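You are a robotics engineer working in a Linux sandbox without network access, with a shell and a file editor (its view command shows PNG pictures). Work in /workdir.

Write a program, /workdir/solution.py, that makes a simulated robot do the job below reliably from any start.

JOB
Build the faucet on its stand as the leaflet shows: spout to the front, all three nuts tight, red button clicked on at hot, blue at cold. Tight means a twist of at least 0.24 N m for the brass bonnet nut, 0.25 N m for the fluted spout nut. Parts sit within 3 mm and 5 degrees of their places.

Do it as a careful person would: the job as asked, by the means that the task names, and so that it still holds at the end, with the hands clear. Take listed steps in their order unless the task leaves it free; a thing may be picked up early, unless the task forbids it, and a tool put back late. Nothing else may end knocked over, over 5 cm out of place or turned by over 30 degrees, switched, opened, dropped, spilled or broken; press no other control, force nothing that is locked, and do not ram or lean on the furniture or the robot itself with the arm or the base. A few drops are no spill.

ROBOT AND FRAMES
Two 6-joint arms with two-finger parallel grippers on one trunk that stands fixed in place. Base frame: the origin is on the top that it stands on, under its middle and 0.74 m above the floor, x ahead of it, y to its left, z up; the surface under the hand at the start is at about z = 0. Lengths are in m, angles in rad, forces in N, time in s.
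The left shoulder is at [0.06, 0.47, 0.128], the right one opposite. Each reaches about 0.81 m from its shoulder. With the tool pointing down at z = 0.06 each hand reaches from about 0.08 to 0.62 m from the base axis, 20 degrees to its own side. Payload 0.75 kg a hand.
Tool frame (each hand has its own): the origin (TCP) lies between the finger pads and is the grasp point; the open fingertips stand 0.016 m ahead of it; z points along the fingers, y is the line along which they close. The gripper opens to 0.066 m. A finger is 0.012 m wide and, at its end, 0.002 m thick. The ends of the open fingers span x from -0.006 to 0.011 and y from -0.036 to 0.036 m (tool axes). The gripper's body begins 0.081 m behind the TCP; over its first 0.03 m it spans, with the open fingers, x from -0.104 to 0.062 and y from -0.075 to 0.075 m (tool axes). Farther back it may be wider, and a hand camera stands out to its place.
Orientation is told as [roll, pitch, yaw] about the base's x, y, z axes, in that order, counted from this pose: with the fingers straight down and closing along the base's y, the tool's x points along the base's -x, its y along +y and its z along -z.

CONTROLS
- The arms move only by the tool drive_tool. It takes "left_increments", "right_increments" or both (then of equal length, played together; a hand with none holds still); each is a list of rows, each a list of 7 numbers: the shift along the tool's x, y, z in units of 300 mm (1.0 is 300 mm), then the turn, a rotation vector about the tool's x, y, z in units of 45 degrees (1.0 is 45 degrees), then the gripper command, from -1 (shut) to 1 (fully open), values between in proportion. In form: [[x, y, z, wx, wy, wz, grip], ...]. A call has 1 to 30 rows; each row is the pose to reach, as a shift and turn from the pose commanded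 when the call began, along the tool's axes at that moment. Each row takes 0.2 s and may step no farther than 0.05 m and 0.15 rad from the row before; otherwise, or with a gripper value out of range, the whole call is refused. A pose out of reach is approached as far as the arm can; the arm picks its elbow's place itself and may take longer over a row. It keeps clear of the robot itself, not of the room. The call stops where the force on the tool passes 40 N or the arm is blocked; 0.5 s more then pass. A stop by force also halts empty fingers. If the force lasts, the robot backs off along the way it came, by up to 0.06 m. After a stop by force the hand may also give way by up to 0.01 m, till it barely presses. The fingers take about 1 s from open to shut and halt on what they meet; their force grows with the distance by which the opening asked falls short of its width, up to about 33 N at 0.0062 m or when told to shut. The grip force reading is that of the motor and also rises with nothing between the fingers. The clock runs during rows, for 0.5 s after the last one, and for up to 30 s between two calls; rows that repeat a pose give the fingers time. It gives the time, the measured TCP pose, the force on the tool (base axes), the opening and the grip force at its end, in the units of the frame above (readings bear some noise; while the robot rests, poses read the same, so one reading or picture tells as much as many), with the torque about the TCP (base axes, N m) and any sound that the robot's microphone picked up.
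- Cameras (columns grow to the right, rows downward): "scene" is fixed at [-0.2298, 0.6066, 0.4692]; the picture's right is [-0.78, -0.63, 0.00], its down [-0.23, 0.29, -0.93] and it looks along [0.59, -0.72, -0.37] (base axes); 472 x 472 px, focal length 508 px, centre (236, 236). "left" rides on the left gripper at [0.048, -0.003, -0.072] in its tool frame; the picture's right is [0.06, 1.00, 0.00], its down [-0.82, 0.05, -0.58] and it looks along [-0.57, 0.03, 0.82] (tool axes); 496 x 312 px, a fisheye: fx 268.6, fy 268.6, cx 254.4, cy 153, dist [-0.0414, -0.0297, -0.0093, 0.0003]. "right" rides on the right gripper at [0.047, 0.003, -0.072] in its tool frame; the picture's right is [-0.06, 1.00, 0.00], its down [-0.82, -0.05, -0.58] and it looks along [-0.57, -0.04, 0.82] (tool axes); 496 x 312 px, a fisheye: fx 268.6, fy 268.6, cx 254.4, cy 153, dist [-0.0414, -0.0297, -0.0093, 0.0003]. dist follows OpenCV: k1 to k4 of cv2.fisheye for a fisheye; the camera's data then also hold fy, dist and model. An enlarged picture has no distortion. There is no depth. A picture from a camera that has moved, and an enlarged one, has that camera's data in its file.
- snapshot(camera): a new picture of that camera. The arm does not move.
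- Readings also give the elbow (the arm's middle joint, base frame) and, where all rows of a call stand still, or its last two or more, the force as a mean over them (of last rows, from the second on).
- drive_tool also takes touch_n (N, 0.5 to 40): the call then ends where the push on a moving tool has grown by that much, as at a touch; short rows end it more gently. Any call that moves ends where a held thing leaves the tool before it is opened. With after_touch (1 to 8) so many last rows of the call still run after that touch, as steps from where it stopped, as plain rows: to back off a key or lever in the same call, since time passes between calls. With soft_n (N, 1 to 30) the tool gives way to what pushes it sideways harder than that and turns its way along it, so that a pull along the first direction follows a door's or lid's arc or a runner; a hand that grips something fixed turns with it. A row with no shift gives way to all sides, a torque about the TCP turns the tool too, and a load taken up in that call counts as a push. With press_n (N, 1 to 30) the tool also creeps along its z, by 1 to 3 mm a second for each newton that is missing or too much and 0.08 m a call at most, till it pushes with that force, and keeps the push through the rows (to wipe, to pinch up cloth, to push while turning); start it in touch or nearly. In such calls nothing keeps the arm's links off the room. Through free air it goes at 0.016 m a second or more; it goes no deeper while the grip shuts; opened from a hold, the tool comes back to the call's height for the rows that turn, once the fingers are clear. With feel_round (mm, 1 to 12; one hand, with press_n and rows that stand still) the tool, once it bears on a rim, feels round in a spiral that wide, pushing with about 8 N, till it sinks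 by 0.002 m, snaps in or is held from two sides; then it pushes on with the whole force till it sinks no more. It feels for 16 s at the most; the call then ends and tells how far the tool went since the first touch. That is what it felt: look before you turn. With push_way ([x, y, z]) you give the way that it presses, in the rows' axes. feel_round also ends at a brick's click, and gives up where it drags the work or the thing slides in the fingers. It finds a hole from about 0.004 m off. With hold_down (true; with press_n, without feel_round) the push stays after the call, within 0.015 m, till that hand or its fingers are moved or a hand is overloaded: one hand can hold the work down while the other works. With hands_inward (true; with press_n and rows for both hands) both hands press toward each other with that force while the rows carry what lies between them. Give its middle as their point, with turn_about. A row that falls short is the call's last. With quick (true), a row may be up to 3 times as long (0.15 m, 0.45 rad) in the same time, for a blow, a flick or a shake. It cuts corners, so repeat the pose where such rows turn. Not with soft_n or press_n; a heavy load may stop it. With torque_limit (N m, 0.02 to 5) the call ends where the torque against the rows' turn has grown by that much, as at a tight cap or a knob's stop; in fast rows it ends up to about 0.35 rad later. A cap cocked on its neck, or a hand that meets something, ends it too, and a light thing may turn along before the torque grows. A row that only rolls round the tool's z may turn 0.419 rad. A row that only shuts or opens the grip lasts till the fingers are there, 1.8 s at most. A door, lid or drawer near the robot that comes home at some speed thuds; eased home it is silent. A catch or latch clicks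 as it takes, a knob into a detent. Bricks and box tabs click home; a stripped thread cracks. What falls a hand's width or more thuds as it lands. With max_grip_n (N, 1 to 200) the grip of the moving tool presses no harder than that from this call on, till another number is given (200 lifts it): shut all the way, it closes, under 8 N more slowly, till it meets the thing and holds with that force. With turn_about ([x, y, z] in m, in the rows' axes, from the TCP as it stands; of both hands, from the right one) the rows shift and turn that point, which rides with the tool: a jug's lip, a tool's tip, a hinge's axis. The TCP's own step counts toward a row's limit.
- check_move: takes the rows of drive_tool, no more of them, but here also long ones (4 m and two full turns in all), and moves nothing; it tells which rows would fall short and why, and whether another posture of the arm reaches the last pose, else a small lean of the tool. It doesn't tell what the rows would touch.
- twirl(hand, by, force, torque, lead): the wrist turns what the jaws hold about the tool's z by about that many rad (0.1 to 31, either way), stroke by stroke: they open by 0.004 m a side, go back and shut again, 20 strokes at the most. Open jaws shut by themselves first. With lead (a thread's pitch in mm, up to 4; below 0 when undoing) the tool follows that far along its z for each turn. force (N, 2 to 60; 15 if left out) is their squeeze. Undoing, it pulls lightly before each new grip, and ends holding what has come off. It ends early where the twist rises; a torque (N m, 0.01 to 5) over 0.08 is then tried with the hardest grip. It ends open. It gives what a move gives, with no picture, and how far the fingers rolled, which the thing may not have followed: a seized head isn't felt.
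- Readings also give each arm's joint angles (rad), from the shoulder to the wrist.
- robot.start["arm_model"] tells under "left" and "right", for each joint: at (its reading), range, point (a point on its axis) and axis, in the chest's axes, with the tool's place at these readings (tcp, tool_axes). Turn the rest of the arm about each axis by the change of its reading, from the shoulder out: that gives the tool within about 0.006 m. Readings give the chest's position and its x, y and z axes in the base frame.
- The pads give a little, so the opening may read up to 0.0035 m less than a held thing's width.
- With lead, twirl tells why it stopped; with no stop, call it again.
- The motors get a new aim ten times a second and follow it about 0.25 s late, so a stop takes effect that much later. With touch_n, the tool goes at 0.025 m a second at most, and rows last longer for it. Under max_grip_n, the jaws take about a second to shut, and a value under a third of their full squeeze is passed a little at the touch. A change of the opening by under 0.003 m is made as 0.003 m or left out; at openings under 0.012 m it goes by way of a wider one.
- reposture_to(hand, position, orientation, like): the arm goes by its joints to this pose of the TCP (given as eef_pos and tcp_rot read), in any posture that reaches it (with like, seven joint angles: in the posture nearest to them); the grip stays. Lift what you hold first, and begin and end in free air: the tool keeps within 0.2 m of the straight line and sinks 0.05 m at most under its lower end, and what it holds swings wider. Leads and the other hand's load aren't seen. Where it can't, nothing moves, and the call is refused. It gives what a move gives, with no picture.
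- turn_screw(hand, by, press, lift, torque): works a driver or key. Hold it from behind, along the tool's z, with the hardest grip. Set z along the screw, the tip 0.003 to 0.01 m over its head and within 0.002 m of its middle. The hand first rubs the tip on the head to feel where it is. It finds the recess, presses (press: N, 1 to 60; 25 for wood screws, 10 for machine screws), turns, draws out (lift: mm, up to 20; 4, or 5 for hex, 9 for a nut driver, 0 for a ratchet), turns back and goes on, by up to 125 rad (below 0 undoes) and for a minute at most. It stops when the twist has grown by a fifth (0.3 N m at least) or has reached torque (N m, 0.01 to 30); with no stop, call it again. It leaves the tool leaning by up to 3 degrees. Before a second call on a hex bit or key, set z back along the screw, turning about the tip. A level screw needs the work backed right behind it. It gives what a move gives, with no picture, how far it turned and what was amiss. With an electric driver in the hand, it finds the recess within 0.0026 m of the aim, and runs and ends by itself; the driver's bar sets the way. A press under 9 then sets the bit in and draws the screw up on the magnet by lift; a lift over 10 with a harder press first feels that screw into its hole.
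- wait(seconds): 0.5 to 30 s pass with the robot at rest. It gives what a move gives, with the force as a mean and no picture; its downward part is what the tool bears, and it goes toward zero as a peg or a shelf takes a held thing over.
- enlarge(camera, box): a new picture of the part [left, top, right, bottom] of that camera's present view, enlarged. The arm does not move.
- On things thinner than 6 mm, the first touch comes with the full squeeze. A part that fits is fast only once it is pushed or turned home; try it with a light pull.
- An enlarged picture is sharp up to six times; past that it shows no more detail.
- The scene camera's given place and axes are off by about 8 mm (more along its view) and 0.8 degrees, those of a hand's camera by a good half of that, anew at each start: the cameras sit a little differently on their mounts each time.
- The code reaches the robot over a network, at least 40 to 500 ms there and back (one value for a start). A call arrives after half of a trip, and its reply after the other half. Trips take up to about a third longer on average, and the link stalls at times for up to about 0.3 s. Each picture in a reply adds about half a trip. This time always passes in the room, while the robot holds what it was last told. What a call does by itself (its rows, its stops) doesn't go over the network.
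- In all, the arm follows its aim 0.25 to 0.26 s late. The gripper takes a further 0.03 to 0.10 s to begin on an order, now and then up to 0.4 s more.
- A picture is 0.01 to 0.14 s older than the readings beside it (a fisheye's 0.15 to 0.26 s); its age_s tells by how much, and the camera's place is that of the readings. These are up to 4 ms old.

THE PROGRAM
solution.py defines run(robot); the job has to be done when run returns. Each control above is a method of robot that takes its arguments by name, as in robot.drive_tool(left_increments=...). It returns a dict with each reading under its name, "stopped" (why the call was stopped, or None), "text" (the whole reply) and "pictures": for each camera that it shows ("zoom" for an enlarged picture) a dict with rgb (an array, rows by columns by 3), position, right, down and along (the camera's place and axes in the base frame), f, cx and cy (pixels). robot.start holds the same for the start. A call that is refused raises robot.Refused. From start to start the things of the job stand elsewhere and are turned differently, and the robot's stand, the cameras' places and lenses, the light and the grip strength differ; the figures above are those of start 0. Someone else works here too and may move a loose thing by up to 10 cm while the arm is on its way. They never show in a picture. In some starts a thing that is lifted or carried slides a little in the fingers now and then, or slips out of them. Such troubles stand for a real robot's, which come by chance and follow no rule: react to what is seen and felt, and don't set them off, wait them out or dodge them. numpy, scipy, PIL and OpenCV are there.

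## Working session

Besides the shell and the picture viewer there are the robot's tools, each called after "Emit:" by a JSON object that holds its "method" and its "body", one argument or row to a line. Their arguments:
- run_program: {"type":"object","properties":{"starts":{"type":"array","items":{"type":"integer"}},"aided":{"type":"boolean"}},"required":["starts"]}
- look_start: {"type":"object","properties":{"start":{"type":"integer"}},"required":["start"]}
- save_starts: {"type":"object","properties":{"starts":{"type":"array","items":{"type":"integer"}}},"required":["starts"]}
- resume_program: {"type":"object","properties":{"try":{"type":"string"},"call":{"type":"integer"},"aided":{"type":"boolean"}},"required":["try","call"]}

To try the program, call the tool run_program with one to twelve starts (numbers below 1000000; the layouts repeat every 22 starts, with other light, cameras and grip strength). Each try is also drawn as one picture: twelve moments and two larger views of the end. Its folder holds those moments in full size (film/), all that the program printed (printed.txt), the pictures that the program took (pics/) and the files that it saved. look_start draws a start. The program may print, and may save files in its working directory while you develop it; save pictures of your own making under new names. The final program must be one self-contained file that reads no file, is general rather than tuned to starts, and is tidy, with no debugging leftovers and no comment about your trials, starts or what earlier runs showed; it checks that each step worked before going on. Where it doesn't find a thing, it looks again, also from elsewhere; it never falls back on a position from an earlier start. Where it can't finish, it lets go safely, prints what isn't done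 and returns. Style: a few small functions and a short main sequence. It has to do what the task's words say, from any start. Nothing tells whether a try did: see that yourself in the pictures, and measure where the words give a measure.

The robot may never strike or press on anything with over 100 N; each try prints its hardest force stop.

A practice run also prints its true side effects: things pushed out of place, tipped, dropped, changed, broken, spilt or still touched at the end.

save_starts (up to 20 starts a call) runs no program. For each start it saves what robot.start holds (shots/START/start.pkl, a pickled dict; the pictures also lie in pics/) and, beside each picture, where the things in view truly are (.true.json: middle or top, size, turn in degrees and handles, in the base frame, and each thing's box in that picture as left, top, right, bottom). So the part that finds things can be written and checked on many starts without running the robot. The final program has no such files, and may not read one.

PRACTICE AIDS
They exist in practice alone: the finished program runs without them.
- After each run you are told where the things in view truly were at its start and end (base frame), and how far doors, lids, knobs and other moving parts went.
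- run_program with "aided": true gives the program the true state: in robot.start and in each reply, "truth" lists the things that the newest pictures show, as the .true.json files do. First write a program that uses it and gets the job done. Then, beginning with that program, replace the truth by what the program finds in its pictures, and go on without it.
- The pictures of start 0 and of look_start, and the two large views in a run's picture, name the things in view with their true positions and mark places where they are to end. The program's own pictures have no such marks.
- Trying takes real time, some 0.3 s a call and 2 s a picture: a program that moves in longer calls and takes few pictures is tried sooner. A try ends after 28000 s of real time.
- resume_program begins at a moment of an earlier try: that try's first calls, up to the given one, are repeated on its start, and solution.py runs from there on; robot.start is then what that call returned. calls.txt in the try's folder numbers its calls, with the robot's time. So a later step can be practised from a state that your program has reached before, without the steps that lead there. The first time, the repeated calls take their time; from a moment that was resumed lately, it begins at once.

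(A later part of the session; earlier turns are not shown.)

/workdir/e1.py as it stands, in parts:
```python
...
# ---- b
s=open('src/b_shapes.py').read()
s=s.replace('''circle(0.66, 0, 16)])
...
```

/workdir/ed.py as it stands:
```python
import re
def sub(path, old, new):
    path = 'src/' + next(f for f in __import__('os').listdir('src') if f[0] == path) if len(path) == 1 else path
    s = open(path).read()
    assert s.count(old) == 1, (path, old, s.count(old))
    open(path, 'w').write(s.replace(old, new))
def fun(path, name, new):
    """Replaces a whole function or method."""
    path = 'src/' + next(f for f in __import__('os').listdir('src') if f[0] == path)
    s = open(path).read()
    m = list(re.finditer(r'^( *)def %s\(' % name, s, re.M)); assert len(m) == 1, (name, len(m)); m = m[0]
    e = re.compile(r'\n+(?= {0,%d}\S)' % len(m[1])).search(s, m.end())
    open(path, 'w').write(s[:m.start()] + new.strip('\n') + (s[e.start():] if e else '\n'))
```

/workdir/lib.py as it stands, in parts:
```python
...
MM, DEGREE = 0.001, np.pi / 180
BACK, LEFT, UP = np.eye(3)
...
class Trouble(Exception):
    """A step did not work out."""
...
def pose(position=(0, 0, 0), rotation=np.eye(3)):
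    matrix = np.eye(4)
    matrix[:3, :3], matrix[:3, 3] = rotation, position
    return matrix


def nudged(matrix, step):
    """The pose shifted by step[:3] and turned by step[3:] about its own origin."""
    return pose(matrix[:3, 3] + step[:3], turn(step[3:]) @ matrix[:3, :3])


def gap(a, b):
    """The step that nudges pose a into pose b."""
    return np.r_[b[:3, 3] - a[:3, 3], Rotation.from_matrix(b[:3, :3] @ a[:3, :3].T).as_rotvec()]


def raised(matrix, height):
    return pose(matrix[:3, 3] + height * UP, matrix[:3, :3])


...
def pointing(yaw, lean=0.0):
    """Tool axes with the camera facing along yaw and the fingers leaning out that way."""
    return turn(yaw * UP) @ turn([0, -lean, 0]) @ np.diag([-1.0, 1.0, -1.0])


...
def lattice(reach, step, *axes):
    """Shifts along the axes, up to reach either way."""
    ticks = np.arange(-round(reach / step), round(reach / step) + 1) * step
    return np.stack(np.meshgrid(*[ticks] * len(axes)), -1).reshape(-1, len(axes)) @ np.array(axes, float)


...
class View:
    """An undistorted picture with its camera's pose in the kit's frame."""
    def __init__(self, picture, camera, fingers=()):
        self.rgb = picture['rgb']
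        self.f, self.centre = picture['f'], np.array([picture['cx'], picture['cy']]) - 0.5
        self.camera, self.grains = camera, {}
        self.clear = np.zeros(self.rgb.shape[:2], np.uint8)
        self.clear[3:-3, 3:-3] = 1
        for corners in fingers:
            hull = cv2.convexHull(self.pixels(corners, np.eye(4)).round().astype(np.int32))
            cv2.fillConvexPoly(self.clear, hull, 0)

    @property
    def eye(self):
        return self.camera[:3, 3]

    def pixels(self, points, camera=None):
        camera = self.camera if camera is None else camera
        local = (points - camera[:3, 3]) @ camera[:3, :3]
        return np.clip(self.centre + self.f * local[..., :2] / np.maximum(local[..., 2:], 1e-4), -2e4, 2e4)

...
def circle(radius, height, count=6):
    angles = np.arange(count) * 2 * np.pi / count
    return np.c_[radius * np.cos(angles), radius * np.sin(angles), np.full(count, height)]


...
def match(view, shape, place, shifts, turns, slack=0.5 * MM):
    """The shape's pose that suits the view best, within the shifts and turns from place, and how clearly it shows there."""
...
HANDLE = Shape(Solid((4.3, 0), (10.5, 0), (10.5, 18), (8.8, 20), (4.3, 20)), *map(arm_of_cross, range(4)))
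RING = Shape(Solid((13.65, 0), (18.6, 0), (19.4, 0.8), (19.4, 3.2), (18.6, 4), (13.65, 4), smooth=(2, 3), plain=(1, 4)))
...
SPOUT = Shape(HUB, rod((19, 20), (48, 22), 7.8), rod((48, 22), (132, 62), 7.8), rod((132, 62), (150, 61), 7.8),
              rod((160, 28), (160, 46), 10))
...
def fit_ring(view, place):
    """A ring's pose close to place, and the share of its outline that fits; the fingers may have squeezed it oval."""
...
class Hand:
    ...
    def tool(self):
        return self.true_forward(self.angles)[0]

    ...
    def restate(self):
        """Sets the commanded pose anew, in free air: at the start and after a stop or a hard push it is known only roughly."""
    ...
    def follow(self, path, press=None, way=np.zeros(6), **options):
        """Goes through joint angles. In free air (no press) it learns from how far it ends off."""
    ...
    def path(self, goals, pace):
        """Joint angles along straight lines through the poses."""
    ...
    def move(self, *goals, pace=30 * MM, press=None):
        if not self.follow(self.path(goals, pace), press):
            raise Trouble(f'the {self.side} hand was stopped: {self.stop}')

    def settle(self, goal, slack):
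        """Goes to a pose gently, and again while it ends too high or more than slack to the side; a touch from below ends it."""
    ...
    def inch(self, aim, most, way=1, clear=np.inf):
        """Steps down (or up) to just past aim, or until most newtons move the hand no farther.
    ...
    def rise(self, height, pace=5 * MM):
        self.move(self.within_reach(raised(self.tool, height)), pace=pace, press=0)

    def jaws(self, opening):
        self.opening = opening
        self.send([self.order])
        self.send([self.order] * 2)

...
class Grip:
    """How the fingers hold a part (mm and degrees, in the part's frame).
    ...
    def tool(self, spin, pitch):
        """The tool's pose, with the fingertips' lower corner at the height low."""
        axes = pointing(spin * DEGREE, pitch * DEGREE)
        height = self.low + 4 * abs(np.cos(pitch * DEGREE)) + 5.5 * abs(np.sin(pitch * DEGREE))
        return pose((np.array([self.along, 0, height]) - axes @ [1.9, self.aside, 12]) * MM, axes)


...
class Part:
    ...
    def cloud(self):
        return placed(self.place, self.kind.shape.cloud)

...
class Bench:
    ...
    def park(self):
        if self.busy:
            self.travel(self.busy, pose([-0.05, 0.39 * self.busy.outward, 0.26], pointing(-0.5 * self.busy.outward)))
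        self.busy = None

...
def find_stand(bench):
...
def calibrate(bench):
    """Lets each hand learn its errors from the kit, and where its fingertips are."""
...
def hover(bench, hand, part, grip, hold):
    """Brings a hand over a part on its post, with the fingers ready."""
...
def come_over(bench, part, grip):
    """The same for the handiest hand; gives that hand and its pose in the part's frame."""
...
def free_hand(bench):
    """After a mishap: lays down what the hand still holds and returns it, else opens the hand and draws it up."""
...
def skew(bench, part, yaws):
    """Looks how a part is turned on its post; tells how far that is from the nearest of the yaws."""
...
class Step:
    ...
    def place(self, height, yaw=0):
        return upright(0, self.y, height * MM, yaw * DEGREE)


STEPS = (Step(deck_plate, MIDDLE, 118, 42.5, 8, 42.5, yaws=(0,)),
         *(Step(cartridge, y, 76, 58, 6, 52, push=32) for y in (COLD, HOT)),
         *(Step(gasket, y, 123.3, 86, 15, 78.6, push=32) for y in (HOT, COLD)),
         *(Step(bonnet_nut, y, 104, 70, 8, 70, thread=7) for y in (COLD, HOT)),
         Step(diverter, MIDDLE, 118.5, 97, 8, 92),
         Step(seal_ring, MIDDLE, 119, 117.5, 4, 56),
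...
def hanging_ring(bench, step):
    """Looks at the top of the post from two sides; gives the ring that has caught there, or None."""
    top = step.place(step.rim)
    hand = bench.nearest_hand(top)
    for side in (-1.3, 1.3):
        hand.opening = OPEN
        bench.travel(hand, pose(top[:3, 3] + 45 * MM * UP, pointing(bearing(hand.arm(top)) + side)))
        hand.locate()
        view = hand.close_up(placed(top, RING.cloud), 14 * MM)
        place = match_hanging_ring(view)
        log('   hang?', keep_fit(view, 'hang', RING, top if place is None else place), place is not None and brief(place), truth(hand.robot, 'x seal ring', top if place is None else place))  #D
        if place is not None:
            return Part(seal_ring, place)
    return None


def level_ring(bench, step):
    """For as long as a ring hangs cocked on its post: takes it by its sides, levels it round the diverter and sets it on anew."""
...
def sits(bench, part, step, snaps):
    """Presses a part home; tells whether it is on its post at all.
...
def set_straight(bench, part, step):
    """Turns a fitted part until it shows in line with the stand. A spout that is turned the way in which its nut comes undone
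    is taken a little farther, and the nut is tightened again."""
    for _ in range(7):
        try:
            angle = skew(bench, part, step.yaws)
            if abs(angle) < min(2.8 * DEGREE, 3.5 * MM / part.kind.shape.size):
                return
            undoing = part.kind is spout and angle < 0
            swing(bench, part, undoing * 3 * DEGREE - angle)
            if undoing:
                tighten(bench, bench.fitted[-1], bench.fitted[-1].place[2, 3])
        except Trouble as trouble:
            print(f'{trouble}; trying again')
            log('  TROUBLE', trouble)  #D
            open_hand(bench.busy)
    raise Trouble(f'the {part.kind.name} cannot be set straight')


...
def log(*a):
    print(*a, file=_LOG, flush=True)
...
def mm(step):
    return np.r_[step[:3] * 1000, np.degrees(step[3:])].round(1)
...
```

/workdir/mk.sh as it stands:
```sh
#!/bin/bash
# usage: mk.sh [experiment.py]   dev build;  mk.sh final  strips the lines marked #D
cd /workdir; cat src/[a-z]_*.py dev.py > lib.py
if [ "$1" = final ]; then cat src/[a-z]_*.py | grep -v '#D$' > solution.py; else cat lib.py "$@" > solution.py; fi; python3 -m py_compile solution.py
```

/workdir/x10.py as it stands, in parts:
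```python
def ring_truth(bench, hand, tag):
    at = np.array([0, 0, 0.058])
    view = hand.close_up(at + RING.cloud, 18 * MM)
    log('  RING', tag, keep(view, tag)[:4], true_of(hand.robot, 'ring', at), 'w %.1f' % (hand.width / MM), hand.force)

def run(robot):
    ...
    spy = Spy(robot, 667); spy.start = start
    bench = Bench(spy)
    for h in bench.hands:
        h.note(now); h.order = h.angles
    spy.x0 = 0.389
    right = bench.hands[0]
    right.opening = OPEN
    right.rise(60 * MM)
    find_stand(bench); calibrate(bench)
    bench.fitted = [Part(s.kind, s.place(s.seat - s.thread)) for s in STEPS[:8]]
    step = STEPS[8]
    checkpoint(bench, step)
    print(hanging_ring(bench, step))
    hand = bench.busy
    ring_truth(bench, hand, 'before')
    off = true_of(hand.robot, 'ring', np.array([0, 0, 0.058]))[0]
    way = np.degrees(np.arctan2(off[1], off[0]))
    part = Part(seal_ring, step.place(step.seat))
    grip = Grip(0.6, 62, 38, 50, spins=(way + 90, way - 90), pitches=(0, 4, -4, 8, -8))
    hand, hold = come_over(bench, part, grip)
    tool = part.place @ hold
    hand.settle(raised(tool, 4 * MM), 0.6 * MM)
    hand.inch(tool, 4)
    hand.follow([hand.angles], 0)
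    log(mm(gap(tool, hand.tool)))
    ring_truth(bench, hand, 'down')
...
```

View /workdir/runs/069_start131/film.png

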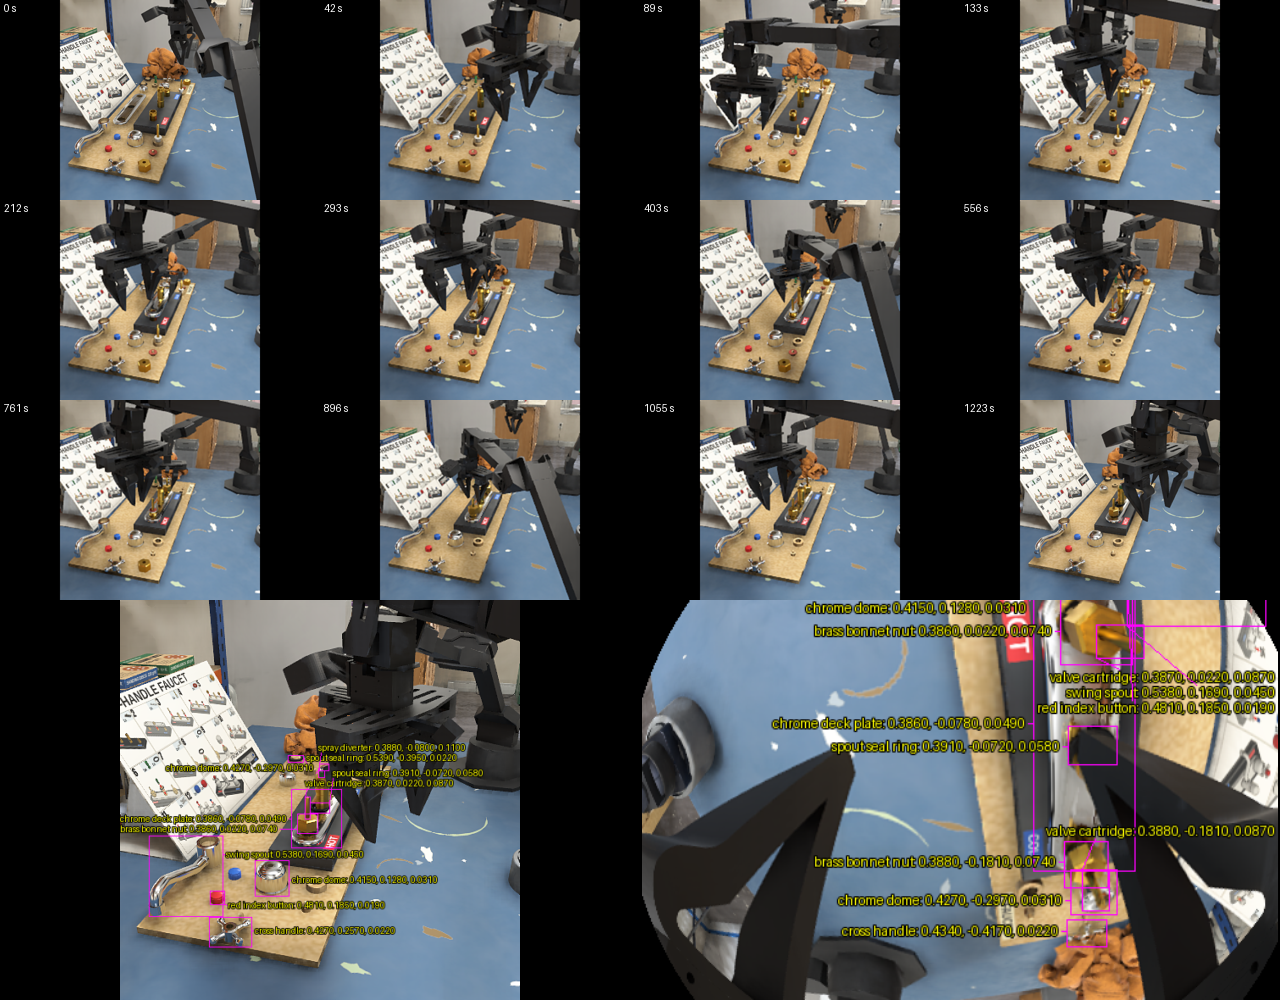

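```bash
cd /workdir; python3 - <<'EOF'
s = open('x10.py').read()
s = s.replace("    find_stand(bench); calibrate(bench)\n", """    right.restate(); bench.hands[1].restate()
    right.kit = bench.hands[1].kit = pose([0.389, -0.08, 0])
    bench.busy = right
    bench.fitted = [Part(s.kind, s.place(s.seat - s.thread)) for s in STEPS[:8]]
    right.move(pose([0, -0.15, 0.26], pointing(0)))
    bench.hands = (right,)
    calibrate(bench)
""")
open('x10.py', 'w').write(s)
EOF
./mk.sh x10.py
```

```text
(no output)
```

Emit:
{"method": "resume_program", "body": {
  "try": "067_start131",
  "call": 667,
  "aided": true
}}

```text
start 131: the program crashed; ended at 1242 s after 26 calls; force stops 0; side effects: none; picture: runs/070_start131/film.png
truly, at the start (base frame, m): chrome deck plate middle [0.509, -0.08, 0.019], turned -90.0 degrees; valve cartridge middle [0.346, 0.115, 0.047], turned -90.0 degrees; fiber gasket middle [0.346, 0.172, 0.022], turned -90.0 degrees; chrome dome middle [0.416, 0.128, 0.031], turned -90.0 degrees; cross handle middle [0.428, 0.257, 0.022], turned 53.0 degrees; spout seal ring middle [0.54, -0.325, 0.022], turned -90.0 degrees; valve cartridge middle [0.346, -0.275, 0.047], turned -90.0 degrees; fiber gasket middle [0.346, -0.332, 0.022], turned -90.0 degrees; chrome dome middle [0.428, -0.297, 0.031], turned -125.0 degrees; cross handle middle [0.435, -0.417, 0.022], turned 93.0 degrees; spout seal ring middle [0.54, -0.395, 0.022], turned -90.0 degrees; swing spout middle [0.539, 0.169, 0.045], turned -180.0 degrees; spray diverter middle [0.494, -0.381, 0.03], turned -161.0 degrees; brass bonnet nut middle [0.352, 0.235, 0.023], turned -90.0 degrees; red index button middle [0.482, 0.185, 0.019], turned -90.0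 degrees; brass bonnet nut middle [0.341, -0.402, 0.023], turned -24.0 degrees
truly, at the end (base frame, m): chrome deck plate middle [0.386, -0.078, 0.049], turned -89.0 degrees; valve cartridge middle [0.387, 0.022, 0.087], turned -105.0 degrees; chrome dome middle [0.415, 0.128, 0.031], turned -90.0 degrees; cross handle middle [0.427, 0.257, 0.022], turned 53.0 degrees; spout seal ring middle [0.391, -0.072, 0.058], turned -54.0 degrees; valve cartridge middle [0.388, -0.181, 0.087], turned -75.0 degrees; chrome dome middle [0.427, -0.297, 0.031], turned -125.0 degrees; cross handle middle [0.434, -0.417, 0.022], turned 93.0 degrees; swing spout middle [0.538, 0.169, 0.045], turned -180.0 degrees; spray diverter middle [0.388, -0.08, 0.11], turned -110.0 degrees; brass bonnet nut middle [0.386, 0.022, 0.074], turned -168.0 degrees; red index button middle [0.481, 0.185, 0.019], turned -90.0 degrees; brass bonnet nut middle [0.388, -0.181, 0.074], turned 55.0 degrees; blue index button middle [0.481, 0.12, 0.019], turned -90.0 degrees; fluted spout nut middle [0.515, -0.259, 0.026], turned -160.0 degrees; faucet stand middle [0.387, -0.08, 0.066], turned -89.0 degrees
None
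Traceback (most recent call last):
  File "solution.py", line 2093, in run
    hand, hold = come_over(bench, part, grip)
                 ~~~~~~~~~^^^^^^^^^^^^^^^^^^^
  File "solution.py", line 1388, in come_over
    raise Trouble(f'the {part.kind.name} cannot be reached on its post')
<run_path>.Trouble: the seal ring cannot be reached on its post
```

```bash
cd /workdir; cat runs/070_start131/dev.log | cut -c1-200; python3 - <<'EOF'
s = open('x10.py').read()
s = s.replace("    hand, hold = come_over(bench, part, grip)\n", """    hold = grip.tool(way - 90, 0)
    hover(bench, hand, part, grip, hold)
""")
open('x10.py', 'w').write(s)
EOF
./mk.sh x10.py
```

```text
   restate [0.1 0.  0.2 0.  0.  0. ] [4.6 5.2 2.8] True
   restate [-0.1  0.   0.1 -0.1 -0.1 -0. ] [ 2.2 -1.2  1. ] True
   locate 1 0.91 [-0.3  5.2 -5.5 -3.5 -2.9  0.3]
   tips 0.94 [-1.4  0.9  1.  -0.  -0.   0.2]
   tips 0.91 [-1.3  0.5  1.2 -0.  -0.   0.3]
== STEP 8 seal ring y=0 call 685 t=1217 06:54:50 cpu 1 rss 128
   locate 1 0.90 [-2.7  0.1 -2.1 -0.3 -0.   0.1]
   hang? k001 False TRUE d[  2.   8. -63.] z54 y36 t5
   hang? k002 False TRUE d[  2.   8. -63.] z54 y36 t5
  RING before k003 (array([ 2.,  8., 58.]), 'yaw', -54.0, 'tilt', 5) w 65.9 [13.3 15.8  5. ]
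```

Emit:
{"method": "resume_program", "body": {
  "try": "067_start131",
  "call": 667,
  "aided": true
}}

```text
start 131: the program ran to its end; ended at 1298 s after 57 calls; force stops 0; side effects: none; picture: runs/071_start131/film.png
truly, at the start (base frame, m): chrome deck plate middle [0.509, -0.08, 0.019], turned -90.0 degrees; valve cartridge middle [0.346, 0.115, 0.047], turned -90.0 degrees; fiber gasket middle [0.346, 0.172, 0.022], turned -90.0 degrees; chrome dome middle [0.416, 0.128, 0.031], turned -90.0 degrees; cross handle middle [0.428, 0.257, 0.022], turned 53.0 degrees; spout seal ring middle [0.54, -0.325, 0.022], turned -90.0 degrees; valve cartridge middle [0.346, -0.275, 0.047], turned -90.0 degrees; fiber gasket middle [0.346, -0.332, 0.022], turned -90.0 degrees; chrome dome middle [0.428, -0.297, 0.031], turned -125.0 degrees; cross handle middle [0.435, -0.417, 0.022], turned 93.0 degrees; spout seal ring middle [0.54, -0.395, 0.022], turned -90.0 degrees; swing spout middle [0.539, 0.169, 0.045], turned -180.0 degrees; spray diverter middle [0.494, -0.381, 0.03], turned -161.0 degrees; brass bonnet nut middle [0.352, 0.235, 0.023], turned -90.0 degrees; red index button middle [0.482, 0.185, 0.019], turned -90.0 degrees; brass bonnet nut middle [0.341, -0.402, 0.023], turned -24.0 degrees
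truly, at the end (base frame, m): chrome deck plate middle [0.386, -0.079, 0.049], turned -89.0 degrees; valve cartridge middle [0.386, 0.021, 0.087], turned -105.0 degrees; chrome dome middle [0.415, 0.128, 0.031], turned -90.0 degrees; cross handle middle [0.427, 0.257, 0.022], turned 53.0 degrees; spout seal ring middle [0.391, -0.072, 0.059], turned -54.0 degrees; valve cartridge middle [0.388, -0.182, 0.087], turned -75.0 degrees; chrome dome middle [0.427, -0.297, 0.031], turned -125.0 degrees; cross handle middle [0.434, -0.417, 0.022], turned 93.0 degrees; spout seal ring middle [0.539, -0.395, 0.022], turned -90.0 degrees; swing spout middle [0.538, 0.169, 0.045], turned -180.0 degrees; spray diverter middle [0.387, -0.08, 0.11], turned -110.0 degrees; brass bonnet nut middle [0.386, 0.021, 0.074], turned -168.0 degrees; red index button middle [0.481, 0.185, 0.019], turned -90.0 degrees; brass bonnet nut middle [0.388, -0.182, 0.074], turned 55.0 degrees; blue index button middle [0.481, 0.12, 0.019], turned -90.0 degrees; fluted spout nut middle [0.515, -0.259, 0.026], turned -160.0 degrees
None
```

```bash
cd /workdir; tail -22 runs/071_start131/dev.log | cut -c1-200; cat mo; ./mo 4 380 071_start131:003,004,005,006,007,008,009,010
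```

```text
   tips 0.95 [-1.3  0.6  0.8 -0.  -0.   0.2]
   tips 0.90 [-1.3  0.4  0.9 -0.  -0.   0.2]
== STEP 8 seal ring y=0 call 685 t=1218 06:57:09 cpu 1 rss 129
   locate 1 0.90 [-2.   0.1 -2.  -0.3 -0.   0. ]
   hang? k001 False TRUE d[  2.   8. -63.] z54 y36 t5
   hang? k002 False TRUE d[  2.   8. -63.] z54 y36 t5
  RING before k003 (array([ 2.,  8., 58.]), 'yaw', -54.0, 'tilt', 5) w 65.9 [12.7 16.2  5.4]
   settle 1.0/-0.5 0.6/-0.8
   settle 1.0/0.0 0.6/-1.7
   sink 4 0.2/5 0.1/15 0.2/10 [ 0.1 -0.5]
[ 0.2 -0.6  0.4  0.2 -0.2  0.2]
  RING down k004 (array([ 2.,  8., 58.]), 'yaw', -54.0, 'tilt', 2) w 61.9 [-2.6 -2.  -2.1]
[-0.1  4.6  1.8  1.1 -0.6  0.3]
  RING shut44 k005 (array([ 2.,  8., 58.]), 'yaw', -54.0, 'tilt', 1) w 45.2 [ 5.6  7.5 -2.4]
[ 0.   6.6  2.3  1.5 -0.8  0.5]
  RING shut38 k006 (array([ 2.,  8., 58.]), 'yaw', -54.0, 'tilt', 2) w 40.2 [ 5.3 10.3 -2.6]
[-0.8  6.9  3.1  1.5 -0.6  0.4]
  RING shut34 k007 (array([ 2.,  8., 59.]), 'yaw', -54.0, 'tilt', 1) w 39.5 [ 6.8 11.4 -0.1]
[-1.7  6.8  3.   1.5 -0.7  0. ]
  RING shut0 k008 (array([ 2.,  8., 59.]), 'yaw', -54.0, 'tilt', 1) w 39.3 [ 8.4 12.9 -0.5]
  RING open k009 (array([ 2.,  8., 59.]), 'yaw', -54.0, 'tilt', 1) w 60.3 [ 5.   6.2 -0.2]
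  RING up k010 (array([ 2.,  8., 59.]), 'yaw', -54.0, 'tilt', 1) w 60.3 [-0.5 -1.3 -6. ]
#!/usr/bin/env python3
# mo cols size  RUNPREFIX:kNNN ...  -> v/a.png (raw picture beside overlay when suffix +)
import sys,glob,os
from PIL import Image, ImageDraw
cols,size=int(sys.argv[1]),int(sys.argv[2]); ims=[]
for a in sys.argv[3:]:
    r,k=a.split(':'); d=sorted(glob.glob('/workdir/runs/'+r+'*'))[-1]
    for kk in k.split(','):
        f=glob.glob(d+'/k'+kk.rstrip('+r')+'_*.png')[0]; o=d+'/o'+os.path.basename(f)[1:-4]+'.jpg'
        l=[Image.open(f).rotate(180)] if kk[-1] in '+r' or not os.path.exists(o) else []
        if os.path.exists(o) and kk[-1]!='r': l.append(Image.open(o))
        for m in l:
            s=size/max(m.size); m=m.convert('RGB').resize((int(m.width*s),int(m.height*s)),Image.LANCZOS); ImageDraw.Draw(m).text((3,3),r[-2:]+' '+os.path.basename(f)[:-4],fill=(255,255,0)); ims.append(m)
w=max(m.width for m in ims); h=max(m.height for m in ims); cols=min(cols,len(ims))
W=Image.new('RGB',(w*cols,h*((len(ims)+cols-1)//cols)))
for i,m in enumerate(ims): W.paste(m,(w*(i%cols),h*(i//cols)))
W.save('/workdir/v/a.png')
```

View /workdir/v/a.png

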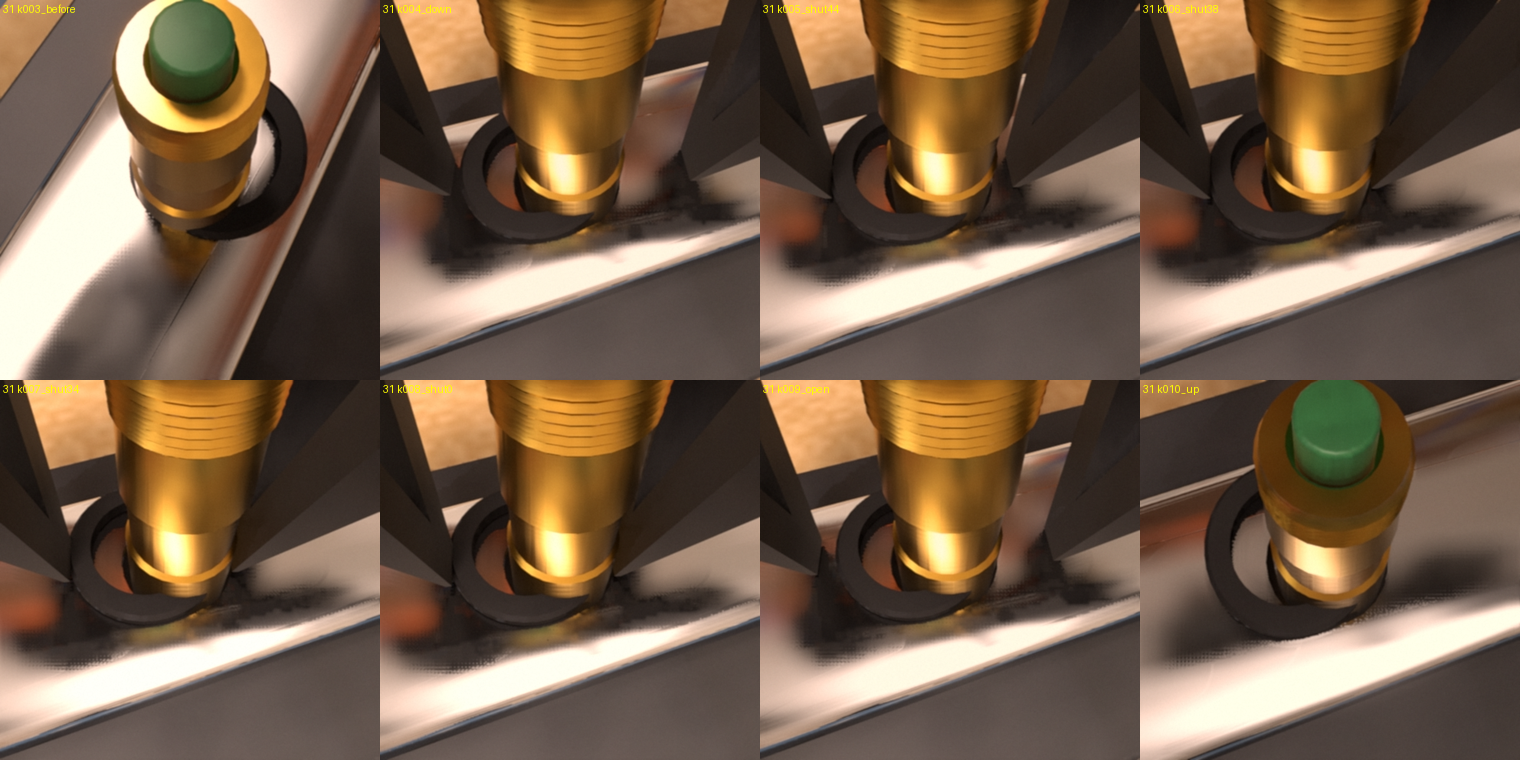

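```bash
cd /workdir; python3 - <<'EOF'
s = open('x10.py').read()
a = s.index("    part = Part(seal_ring, step.place(step.seat))")
s = s[:a] + """    part = Part(seal_ring, nudged(step.place(step.seat), np.r_[off[:2] * MM, 0, 0, 0, 0]))
    grip = Grip(0.6, 52, 38, 50)
    hold = grip.tool(way, 0)
    hover(bench, hand, part, grip, hold)
    tool = part.place @ hold
    hand.settle(raised(tool, 4 * MM), 0.6 * MM)
    hand.inch(tool, 4)
    hand.follow([hand.angles], 0)
    ring_truth(bench, hand, 'down')
    hand.jaws(0)
    ring_truth(bench, hand, 'shut')
    for h in (8, 20, 40, 70):
        hand.inch(raised(tool, h * MM), 24, way=-1, clear=-np.inf)
        log(mm(gap(tool, hand.tool)))
        ring_truth(bench, hand, 'lift%d' % h)
    hand.jaws(60 * MM)
    hand.rise(40 * MM)
    ring_truth(bench, hand, 'up')
"""
open('x11.py', 'w').write(s)
EOF
./mk.sh x11.py
```

```text
(no output)
```

Emit:
{"method": "resume_program", "body": {
  "try": "067_start131",
  "call": 667,
  "aided": true
}}

```text
start 131: the program crashed; ended at 1272 s after 46 calls; force stops 0; side effects: tf body is still touched; picture: runs/072_start131/film.png
truly, at the start (base frame, m): chrome deck plate middle [0.509, -0.08, 0.019], turned -90.0 degrees; valve cartridge middle [0.346, 0.115, 0.047], turned -90.0 degrees; fiber gasket middle [0.346, 0.172, 0.022], turned -90.0 degrees; chrome dome middle [0.416, 0.128, 0.031], turned -90.0 degrees; cross handle middle [0.428, 0.257, 0.022], turned 53.0 degrees; spout seal ring middle [0.54, -0.325, 0.022], turned -90.0 degrees; valve cartridge middle [0.346, -0.275, 0.047], turned -90.0 degrees; fiber gasket middle [0.346, -0.332, 0.022], turned -90.0 degrees; chrome dome middle [0.428, -0.297, 0.031], turned -125.0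 degrees; cross handle middle [0.435, -0.417, 0.022], turned 93.0 degrees; spout seal ring middle [0.54, -0.395, 0.022], turned -90.0 degrees; swing spout middle [0.539, 0.169, 0.045], turned -180.0 degrees; spray diverter middle [0.494, -0.381, 0.03], turned -161.0 degrees; brass bonnet nut middle [0.352, 0.235, 0.023], turned -90.0 degrees; red index button middle [0.482, 0.185, 0.019], turned -90.0 degrees; brass bonnet nut middle [0.341, -0.402, 0.023], turned -24.0 degrees
truly, at the end (base frame, m): chrome deck plate middle [0.386, -0.079, 0.049], turned -89.0 degrees; valve cartridge middle [0.386, 0.022, 0.087], turned -105.0 degrees; chrome dome middle [0.415, 0.128, 0.031], turned -90.0 degrees; cross handle middle [0.427, 0.257, 0.022], turned 53.0 degrees; spout seal ring middle [0.391, -0.072, 0.059], turned -54.0 degrees; cross handle middle [0.434, -0.417, 0.022], turned 93.0 degrees; swing spout middle [0.538, 0.169, 0.045], turned -180.0 degrees; spray diverter middle [0.387, -0.08, 0.11], turned -110.0 degrees; brass bonnet nut middle [0.386, 0.022, 0.074], turned -168.0 degrees; red index button middle [0.481, 0.185, 0.019], turned -90.0 degrees; brass bonnet nut middle [0.388, -0.181, 0.074], turned 55.0 degrees; blue index button middle [0.481, 0.12, 0.019], turned -90.0 degrees; fluted spout nut middle [0.515, -0.259, 0.026], turned -160.0 degrees; faucet stand middle [0.387, -0.08, 0.066], turned -89.0 degrees; faucet parts board middle [0.433, -0.08, 0.024], turned -90.0 degrees; faucet leaflet middle [0.679, -0.125, 0.133], turned -91.0 degrees
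None
Traceback (most recent call last):
  File "solution.py", line 2103, in run
    hand.inch(raised(tool, h * MM), 24, way=-1, clear=-np.inf)
    ~~~~~~~~~^^^^^^^^^^^^^^^^^^^^^^^^^^^^^^^^^^^^^^^^^^^^^^^^^
  File "solution.py", line 790, in inch
    self.check_stop()
    ~~~~~~~~~~~~~~~^^
  File "solution.py", line 804, in check_stop
    raise Trouble(f'the {self.side} hand was stopped: {self.stop}')
<run_path>.Trouble: the right hand was stopped: stopped in row 2 (right hand): the held thing left the tool; the commanded pose is now the measured one
```

```bash
cd /workdir; r=$(ls -d runs/07* | tail -1); tail -22 $r/dev.log | cut -c1-200; ./mo 4 380 $(basename $r):003,004,005,006,007,008,009,010
```

```text
   restate [-0.  -0.1  0.3 -0.  -0.   0. ] [4.9 5.6 3. ] True
   restate [-0.1  0.   0.1 -0.1 -0.1 -0. ] [ 2.2 -1.2  1. ] True
   locate 1 0.92 [ 0.1  5.3 -5.4 -3.5 -2.9  0.2]
   tips 0.95 [-1.3  0.7  1.1 -0.  -0.   0.2]
   tips 0.92 [-1.4  0.4  1.2 -0.  -0.   0.3]
== STEP 8 seal ring y=0 call 685 t=1218 07:03:03 cpu 1 rss 128
   locate 1 0.90 [-2.7  0.  -2.1 -0.3 -0.1  0.1]
   hang? k001 False TRUE d[  2.   8. -63.] z54 y36 t5
   hang? k002 False TRUE d[  2.   8. -63.] z54 y36 t5
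  RING before k003 (array([ 2.,  8., 58.]), 'yaw', -54.0, 'tilt', 5) w 65.9 [14.4 15.7  4.2]
   settle 0.7/-0.9
   settle 0.4/1.1 0.5/0.2
   sink 4 1.8/4 0.6/9 0.5/11 [ 0.6 -0.1]
  RING down k004 (array([ 2.,  8., 58.]), 'yaw', -54.0, 'tilt', 2) w 51.9 [ 1.6  2.3 -0.2]
  RING shut k005 (array([ 2.,  8., 58.]), 'yaw', -54.0, 'tilt', 1) w 37.2 [4.7 4.9 0.1]
   #713 drive_tool: stopped in row 2 (right hand): the held thing left the tool; the commanded pose is now the measured oneTraceback (most recent call last):
  File "/workdir/./mo", line 9, in <module>
    f=glob.glob(d+'/k'+kk.rstrip('+r')+'_*.png')[0]; o=d+'/o'+os.path.basename(f)[1:-4]+'.jpg'
      ~~~~~~~~~~~~~~~~~~~~~~~~~~~~~~~~~~~~~~~~~~^^^
IndexError: list index out of range
```

View /workdir/v/a.png

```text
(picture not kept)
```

```bash
cd /workdir; cp final_v1.py solution.py; ls runs/*/k*_hang.pkl | wc -l; cat > t53.py <<'EOF'
import sys, glob, re, os
from multiprocessing import Pool
from lib import *
def load(f):
    d = pickle.load(open(f, 'rb')); rgb = cv2.imread(f[:-4] + '.png')[..., ::-1]
    v = View.__new__(View); v.rgb, v.f, v.centre, v.camera, v.grains = rgb, d['f'], d['centre'], d['camera'], {}
    v.clear = np.unpackbits(d['clear'])[:rgb.shape[0] * rgb.shape[1]].reshape(rgb.shape[:2]).copy()
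    return v
def items():
    for lg in sorted(glob.glob('runs/0[5-7]*/dev.log')):
        step = None
        for l in open(lg):
            if m := re.match(r'== STEP (\d+)', l): step = int(m[1])
            if (m := re.match(r'\s+hang\? (k\d+) (\S+)', l)) and step in (8, 10):
                f = os.path.dirname(lg) + '/' + m[1] + '_hang.pkl'
                if os.path.exists(f): yield f, step, m[2] != 'False'
def one(a):
    f, step, hangs = a
    v = load(f); seat = STEPS[step].place(STEPS[step].seat)
    post = np.vstack([circle(13.5, z, 24) for z in (STEPS[step].seat + 4, 120)] + [circle(7, 129, 12)]) * MM
    cv2.fillConvexPoly(v.clear, cv2.convexHull(v.pixels(post).round().astype(np.int32)), 0)
    place, c = match(v, RING, seat, lattice(10 * MM, MM, BACK, LEFT), np.zeros((1, 3)), 0.7 * MM)
    place2, share = fit_ring(v, place)
    return f, step, hangs, np.linalg.norm(gap(seat, place)[:2]) / MM, c, np.linalg.norm(gap(seat, place2)[:2]) / MM, share
if __name__ == '__main__':
    cv2.setNumThreads(1)
    R = Pool(3).map(one, list(items())); pickle.dump(R, open('astray.pkl', 'wb'))
    for step in (8, 10):
        S = [r for r in R if r[1] == step]
        print('step', step, len(S), 'offset pct', np.percentile([r[3] for r in S], [10, 50, 90, 97]), 'clarity pct', np.percentile([r[4] for r in S], [3, 10, 50, 90]), 'share', np.percentile([r[6] for r in S], [3, 10, 50, 90]))
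        for r in sorted([r for r in S if r[3] > 3.5], key=lambda r: -r[4])[:16]: print('  ', r[0][5:-9], r[2], '%.1f c%.2f | %.1f s%.2f' % r[3:])
EOF
time OMP_NUM_THREADS=1 python3 t53.py
```

```text
214
step 8 119 offset pct [0.35 0.82 6.05 8.06] clarity pct [0.13 0.18 0.43 0.48] share [0.12 0.2  0.76 0.9 ]
   071_start131/k002 False 8.8 c0.48 | 8.5 s0.38
   072_start131/k002 False 8.8 c0.48 | 8.3 s0.79
   070_start131/k002 False 8.8 c0.47 | 8.1 s0.55
   072_start131/k001 False 8.0 c0.46 | 8.1 s0.64
   070_start131/k001 False 8.0 c0.45 | 8.0 s0.69
   071_start131/k001 False 8.1 c0.45 | 8.1 s0.65
   063_start59/k038 True 5.7 c0.23 | 5.4 s0.25
   063_start62/k024 True 5.8 c0.21 | 6.2 s0.11
   063_start69/k023 True 6.4 c0.21 | 5.8 s0.17
   065_start97/k157 True 6.6 c0.20 | 8.9 s0.19
   063_start63/k023 True 6.2 c0.19 | 5.8 s0.20
   063_start70/k023 True 6.1 c0.19 | 6.4 s0.28
   063_start61/k043 False 6.0 c0.18 | 6.4 s0.14
   063_start64/k023 True 6.0 c0.18 | 7.5 s0.16
   063_start68/k024 True 5.2 c0.16 | 7.3 s0.22
   063_start61/k063 True 6.1 c0.15 | 6.1 s0.22
step 10 95 offset pct [0.31 0.91 8.15 9.39] clarity pct [0.14 0.17 0.35 0.42] share [0.27 0.32 0.88 0.95]
   063_start58/k032 False 8.0 c0.24 | 8.6 s0.33
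   063_start60/k034 False 9.5 c0.22 | 9.9 s0.27
   063_start68/k035 False 9.8 c0.22 | 11.0 s0.27
   063_start62/k035 False 12.9 c0.22 | 13.0 s0.37
   063_start70/k034 False 9.3 c0.20 | 10.1 s0.30
   063_start64/k034 False 7.1 c0.20 | 7.8 s0.24
   063_start63/k034 False 8.4 c0.20 | 10.4 s0.36
   063_start67/k034 False 9.3 c0.19 | 10.5 s0.40
   063_start59/k049 False 9.4 c0.19 | 11.1 s0.35
   063_start69/k042 False 6.5 c0.18 | 4.0 s0.31
   063_start67/k033 False 8.5 c0.16 | 9.3 s0.31
   063_start58/k031 False 7.5 c0.15 | 9.1 s0.40
   063_start69/k041 False 7.0 c0.15 | 4.9 s0.31
   063_start68/k034 False 9.3 c0.15 | 10.3 s0.42
   063_start59/k048 False 8.1 c0.14 | 8.2 s0.31
   063_start70/k033 False 7.9 c0.14 | 7.5 s0.46
real	0m11.035s
user	0m18.718s
sys	0m1.371s
```

```bash
cd /workdir; python3 - <<'EOF'
from ed import *
sub('a', """        for corners in fingers:
            hull = cv2.convexHull(self.pixels(corners, np.eye(4)).round().astype(np.int32))
            cv2.fillConvexPoly(self.clear, hull, 0)
""", """        for corners in fingers:
            self.hide(corners, np.eye(4))

    def hide(self, corners, camera=None):
        \"\"\"Leaves out the part of the picture that a convex thing covers.\"\"\"
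        cv2.fillConvexPoly(self.clear, cv2.convexHull(self.pixels(corners, camera).round().astype(np.int32)), 0)
        self.grains.clear()
""")
s = open('src/b_shapes.py').read().rstrip('\n')
s += '''


def ring_off_centre(view, seat):
    """Whether a ring clearly shows at the height of its seat, but off the axis of the middle post."""
    view.hide(np.vstack([circle(13.5, seat[2, 3] / MM + 4, 24), circle(13.5, 120, 24), circle(7, 129, 12)]) * MM)
    place, clarity = match(view, RING, seat, lattice(10 * MM, MM, BACK, LEFT), np.zeros((1, 3)), 0.7 * MM)
    return clarity > 0.35 and np.linalg.norm(gap(seat, place)[:2]) > 4 * MM
'''
open('src/b_shapes.py', 'w').write(s)
sub('h', """    \"\"\"Looks at the top of the post from two sides; gives the ring that has caught there, or None.\"\"\"""",
 """    \"\"\"Looks at the post from two sides; gives the ring that has caught on its top, or None. One off centre is a trouble.\"\"\"""")
sub('h', """            return Part(seal_ring, place)
    return None
""", """            return Part(seal_ring, place)
        if ring_off_centre(view, step.place(step.seat)):
            raise Trouble('the seal ring sits off centre')
    return None
""")
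sub('h', """    for _ in range(7):
        try:
            angle = skew(bench, part, step.yaws)
            if abs(angle) < min(2.8 * DEGREE, 3.5 * MM / part.kind.shape.size):""",
"""    for leeway in np.linspace(3.5, 6, 7) * MM:
        try:
            angle = skew(bench, part, step.yaws)
            if abs(angle) < min(2.8 * DEGREE, leeway / part.kind.shape.size):""")
sub('h', """    \"\"\"Turns a fitted part until it shows in line with the stand. A spout that is turned the way in which its nut comes undone
    is taken a little farther, and the nut is tightened again.\"\"\"""",
"""    \"\"\"Turns a fitted part until its far end shows in line with the stand, with a little more leeway at each attempt.

    A spout that is turned the way in which its nut comes undone is taken a little farther, and the nut is tightened again.
    \"\"\"""")
s = open('x10.py').read()
a = s.index("    print(hanging_ring(bench, step))")
s = s[:a] + """    try:
        print(sits(bench, Part(seal_ring, step.place(step.seat)), step, 0))
    except Trouble as t:
        print('TROUBLE', t)
        free_hand(bench)
    bench.park()
"""
open('x12.py', 'w').write(s)
EOF
./mk.sh x12.py; python3 -c "
from lib import *
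print(SPOUT.size, np.degrees(6e-3/SPOUT.size), HANDLE.size, (SPOUT.cloud.min(0)+SPOUT.cloud.max(0))/2)"; diff -r src src_bak11
```

```text
0.17611359970201054 1.9520052832953898 0.034155619329775226 [0.08 0.   0.03]
diff -r src/a_geometry.py src_bak11/a_geometry.py
122,127c122,123
<             self.hide(corners, np.eye(4))
< 
<     def hide(self, corners, camera=None):
<         """Leaves out the part of the picture that a convex thing covers."""
<         cv2.fillConvexPoly(self.clear, cv2.convexHull(self.pixels(corners, camera).round().astype(np.int32)), 0)
<         self.grains.clear()
---
>             hull = cv2.convexHull(self.pixels(corners, np.eye(4)).round().astype(np.int32))
>             cv2.fillConvexPoly(self.clear, hull, 0)
diff -r src/b_shapes.py src_bak11/b_shapes.py
176,182d175
< 
< 
< def ring_off_centre(view, seat):
<     """Whether a ring clearly shows at the height of its seat, but off the axis of the middle post."""
<     view.hide(np.vstack([circle(13.5, seat[2, 3] / MM + 4, 24), circle(13.5, 120, 24), circle(7, 129, 12)]) * MM)
<     place, clarity = match(view, RING, seat, lattice(10 * MM, MM, BACK, LEFT), np.zeros((1, 3)), 0.7 * MM)
<     return clarity > 0.35 and np.linalg.norm(gap(seat, place)[:2]) > 4 * MM
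diff -r src/h_steps.py src_bak11/h_steps.py
97c97
<     """Looks at the post from two sides; gives the ring that has caught on its top, or None. One off centre is a trouble."""
---
>     """Looks at the top of the post from two sides; gives the ring that has caught there, or None."""
109,110d108
<         if ring_off_centre(view, step.place(step.seat)):
<             raise Trouble('the seal ring sits off centre')
186,190c184,186
<     """Turns a fitted part until its far end shows in line with the stand, with a little more leeway at each attempt.
< 
<     A spout that is turned the way in which its nut comes undone is taken a little farther, and the nut is tightened again.
<     """
<     for leeway in np.linspace(3.5, 6, 7) * MM:
---
>     """Turns a fitted part until it shows in line with the stand. A spout that is turned the way in which its nut comes undone
>     is taken a little farther, and the nut is tightened again."""
>     for _ in range(7):
193c189
<             if abs(angle) < min(2.8 * DEGREE, leeway / part.kind.shape.size):
---
>             if abs(angle) < min(2.8 * DEGREE, 3.5 * MM / part.kind.shape.size):
```

Emit:
{"method": "resume_program", "body": {
  "try": "067_start131",
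  "call": 667,
  "aided": true
}}

```text
start 131: the program ran to its end; ended at 1239 s after 25 calls; force stops 0; side effects: none; picture: runs/073_start131/film.png
truly, at the start (base frame, m): chrome deck plate middle [0.509, -0.08, 0.019], turned -90.0 degrees; valve cartridge middle [0.346, 0.115, 0.047], turned -90.0 degrees; fiber gasket middle [0.346, 0.172, 0.022], turned -90.0 degrees; chrome dome middle [0.416, 0.128, 0.031], turned -90.0 degrees; cross handle middle [0.428, 0.257, 0.022], turned 53.0 degrees; spout seal ring middle [0.54, -0.325, 0.022], turned -90.0 degrees; valve cartridge middle [0.346, -0.275, 0.047], turned -90.0 degrees; fiber gasket middle [0.346, -0.332, 0.022], turned -90.0 degrees; chrome dome middle [0.428, -0.297, 0.031], turned -125.0 degrees; cross handle middle [0.435, -0.417, 0.022], turned 93.0 degrees; spout seal ring middle [0.54, -0.395, 0.022], turned -90.0 degrees; swing spout middle [0.539, 0.169, 0.045], turned -180.0 degrees; spray diverter middle [0.494, -0.381, 0.03], turned -161.0 degrees; brass bonnet nut middle [0.352, 0.235, 0.023], turned -90.0 degrees; red index button middle [0.482, 0.185, 0.019], turned -90.0 degrees; brass bonnet nut middle [0.341, -0.402, 0.023], turned -24.0 degrees
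truly, at the end (base frame, m): chrome deck plate middle [0.386, -0.078, 0.049], turned -89.0 degrees; valve cartridge middle [0.387, 0.022, 0.087], turned -105.0 degrees; chrome dome middle [0.415, 0.128, 0.031], turned -90.0 degrees; cross handle middle [0.427, 0.257, 0.022], turned 53.0 degrees; spout seal ring middle [0.391, -0.072, 0.058], turned -54.0 degrees; valve cartridge middle [0.388, -0.181, 0.087], turned -75.0 degrees; chrome dome middle [0.427, -0.297, 0.031], turned -125.0 degrees; cross handle middle [0.434, -0.417, 0.022], turned 93.0 degrees; spout seal ring middle [0.539, -0.395, 0.022], turned -90.0 degrees; swing spout middle [0.538, 0.169, 0.045], turned -180.0 degrees; spray diverter middle [0.388, -0.08, 0.11], turned -110.0 degrees; brass bonnet nut middle [0.386, 0.022, 0.074], turned -168.0 degrees; red index button middle [0.481, 0.185, 0.019], turned -90.0 degrees; brass bonnet nut middle [0.388, -0.181, 0.074], turned 55.0 degrees; blue index button middle [0.481, 0.12, 0.019], turned -90.0 degrees; fluted spout nut middle [0.515, -0.259, 0.026], turned -160.0 degrees
TROUBLE the seal ring sits off centre
```

```bash
cd /workdir; ./mk.sh final; cp solution.py final_v2.py; diff final_v1.py final_v2.py | grep -c '^[<>]'; grep -nE "#D|pickle|open\(|log\(|truth|keep\(" solution.py | grep -v "np.log\|log(R\|log(B\|log(G"; awk 'length>135' solution.py | wc -l; python3 -m pyflakes solution.py 2>&1 | head -3; df -h /workdir | tail -1
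```

```text
29
0
python3.13: No module named pyflakes
/dev/vda        252G   19G   63G  24% /
```

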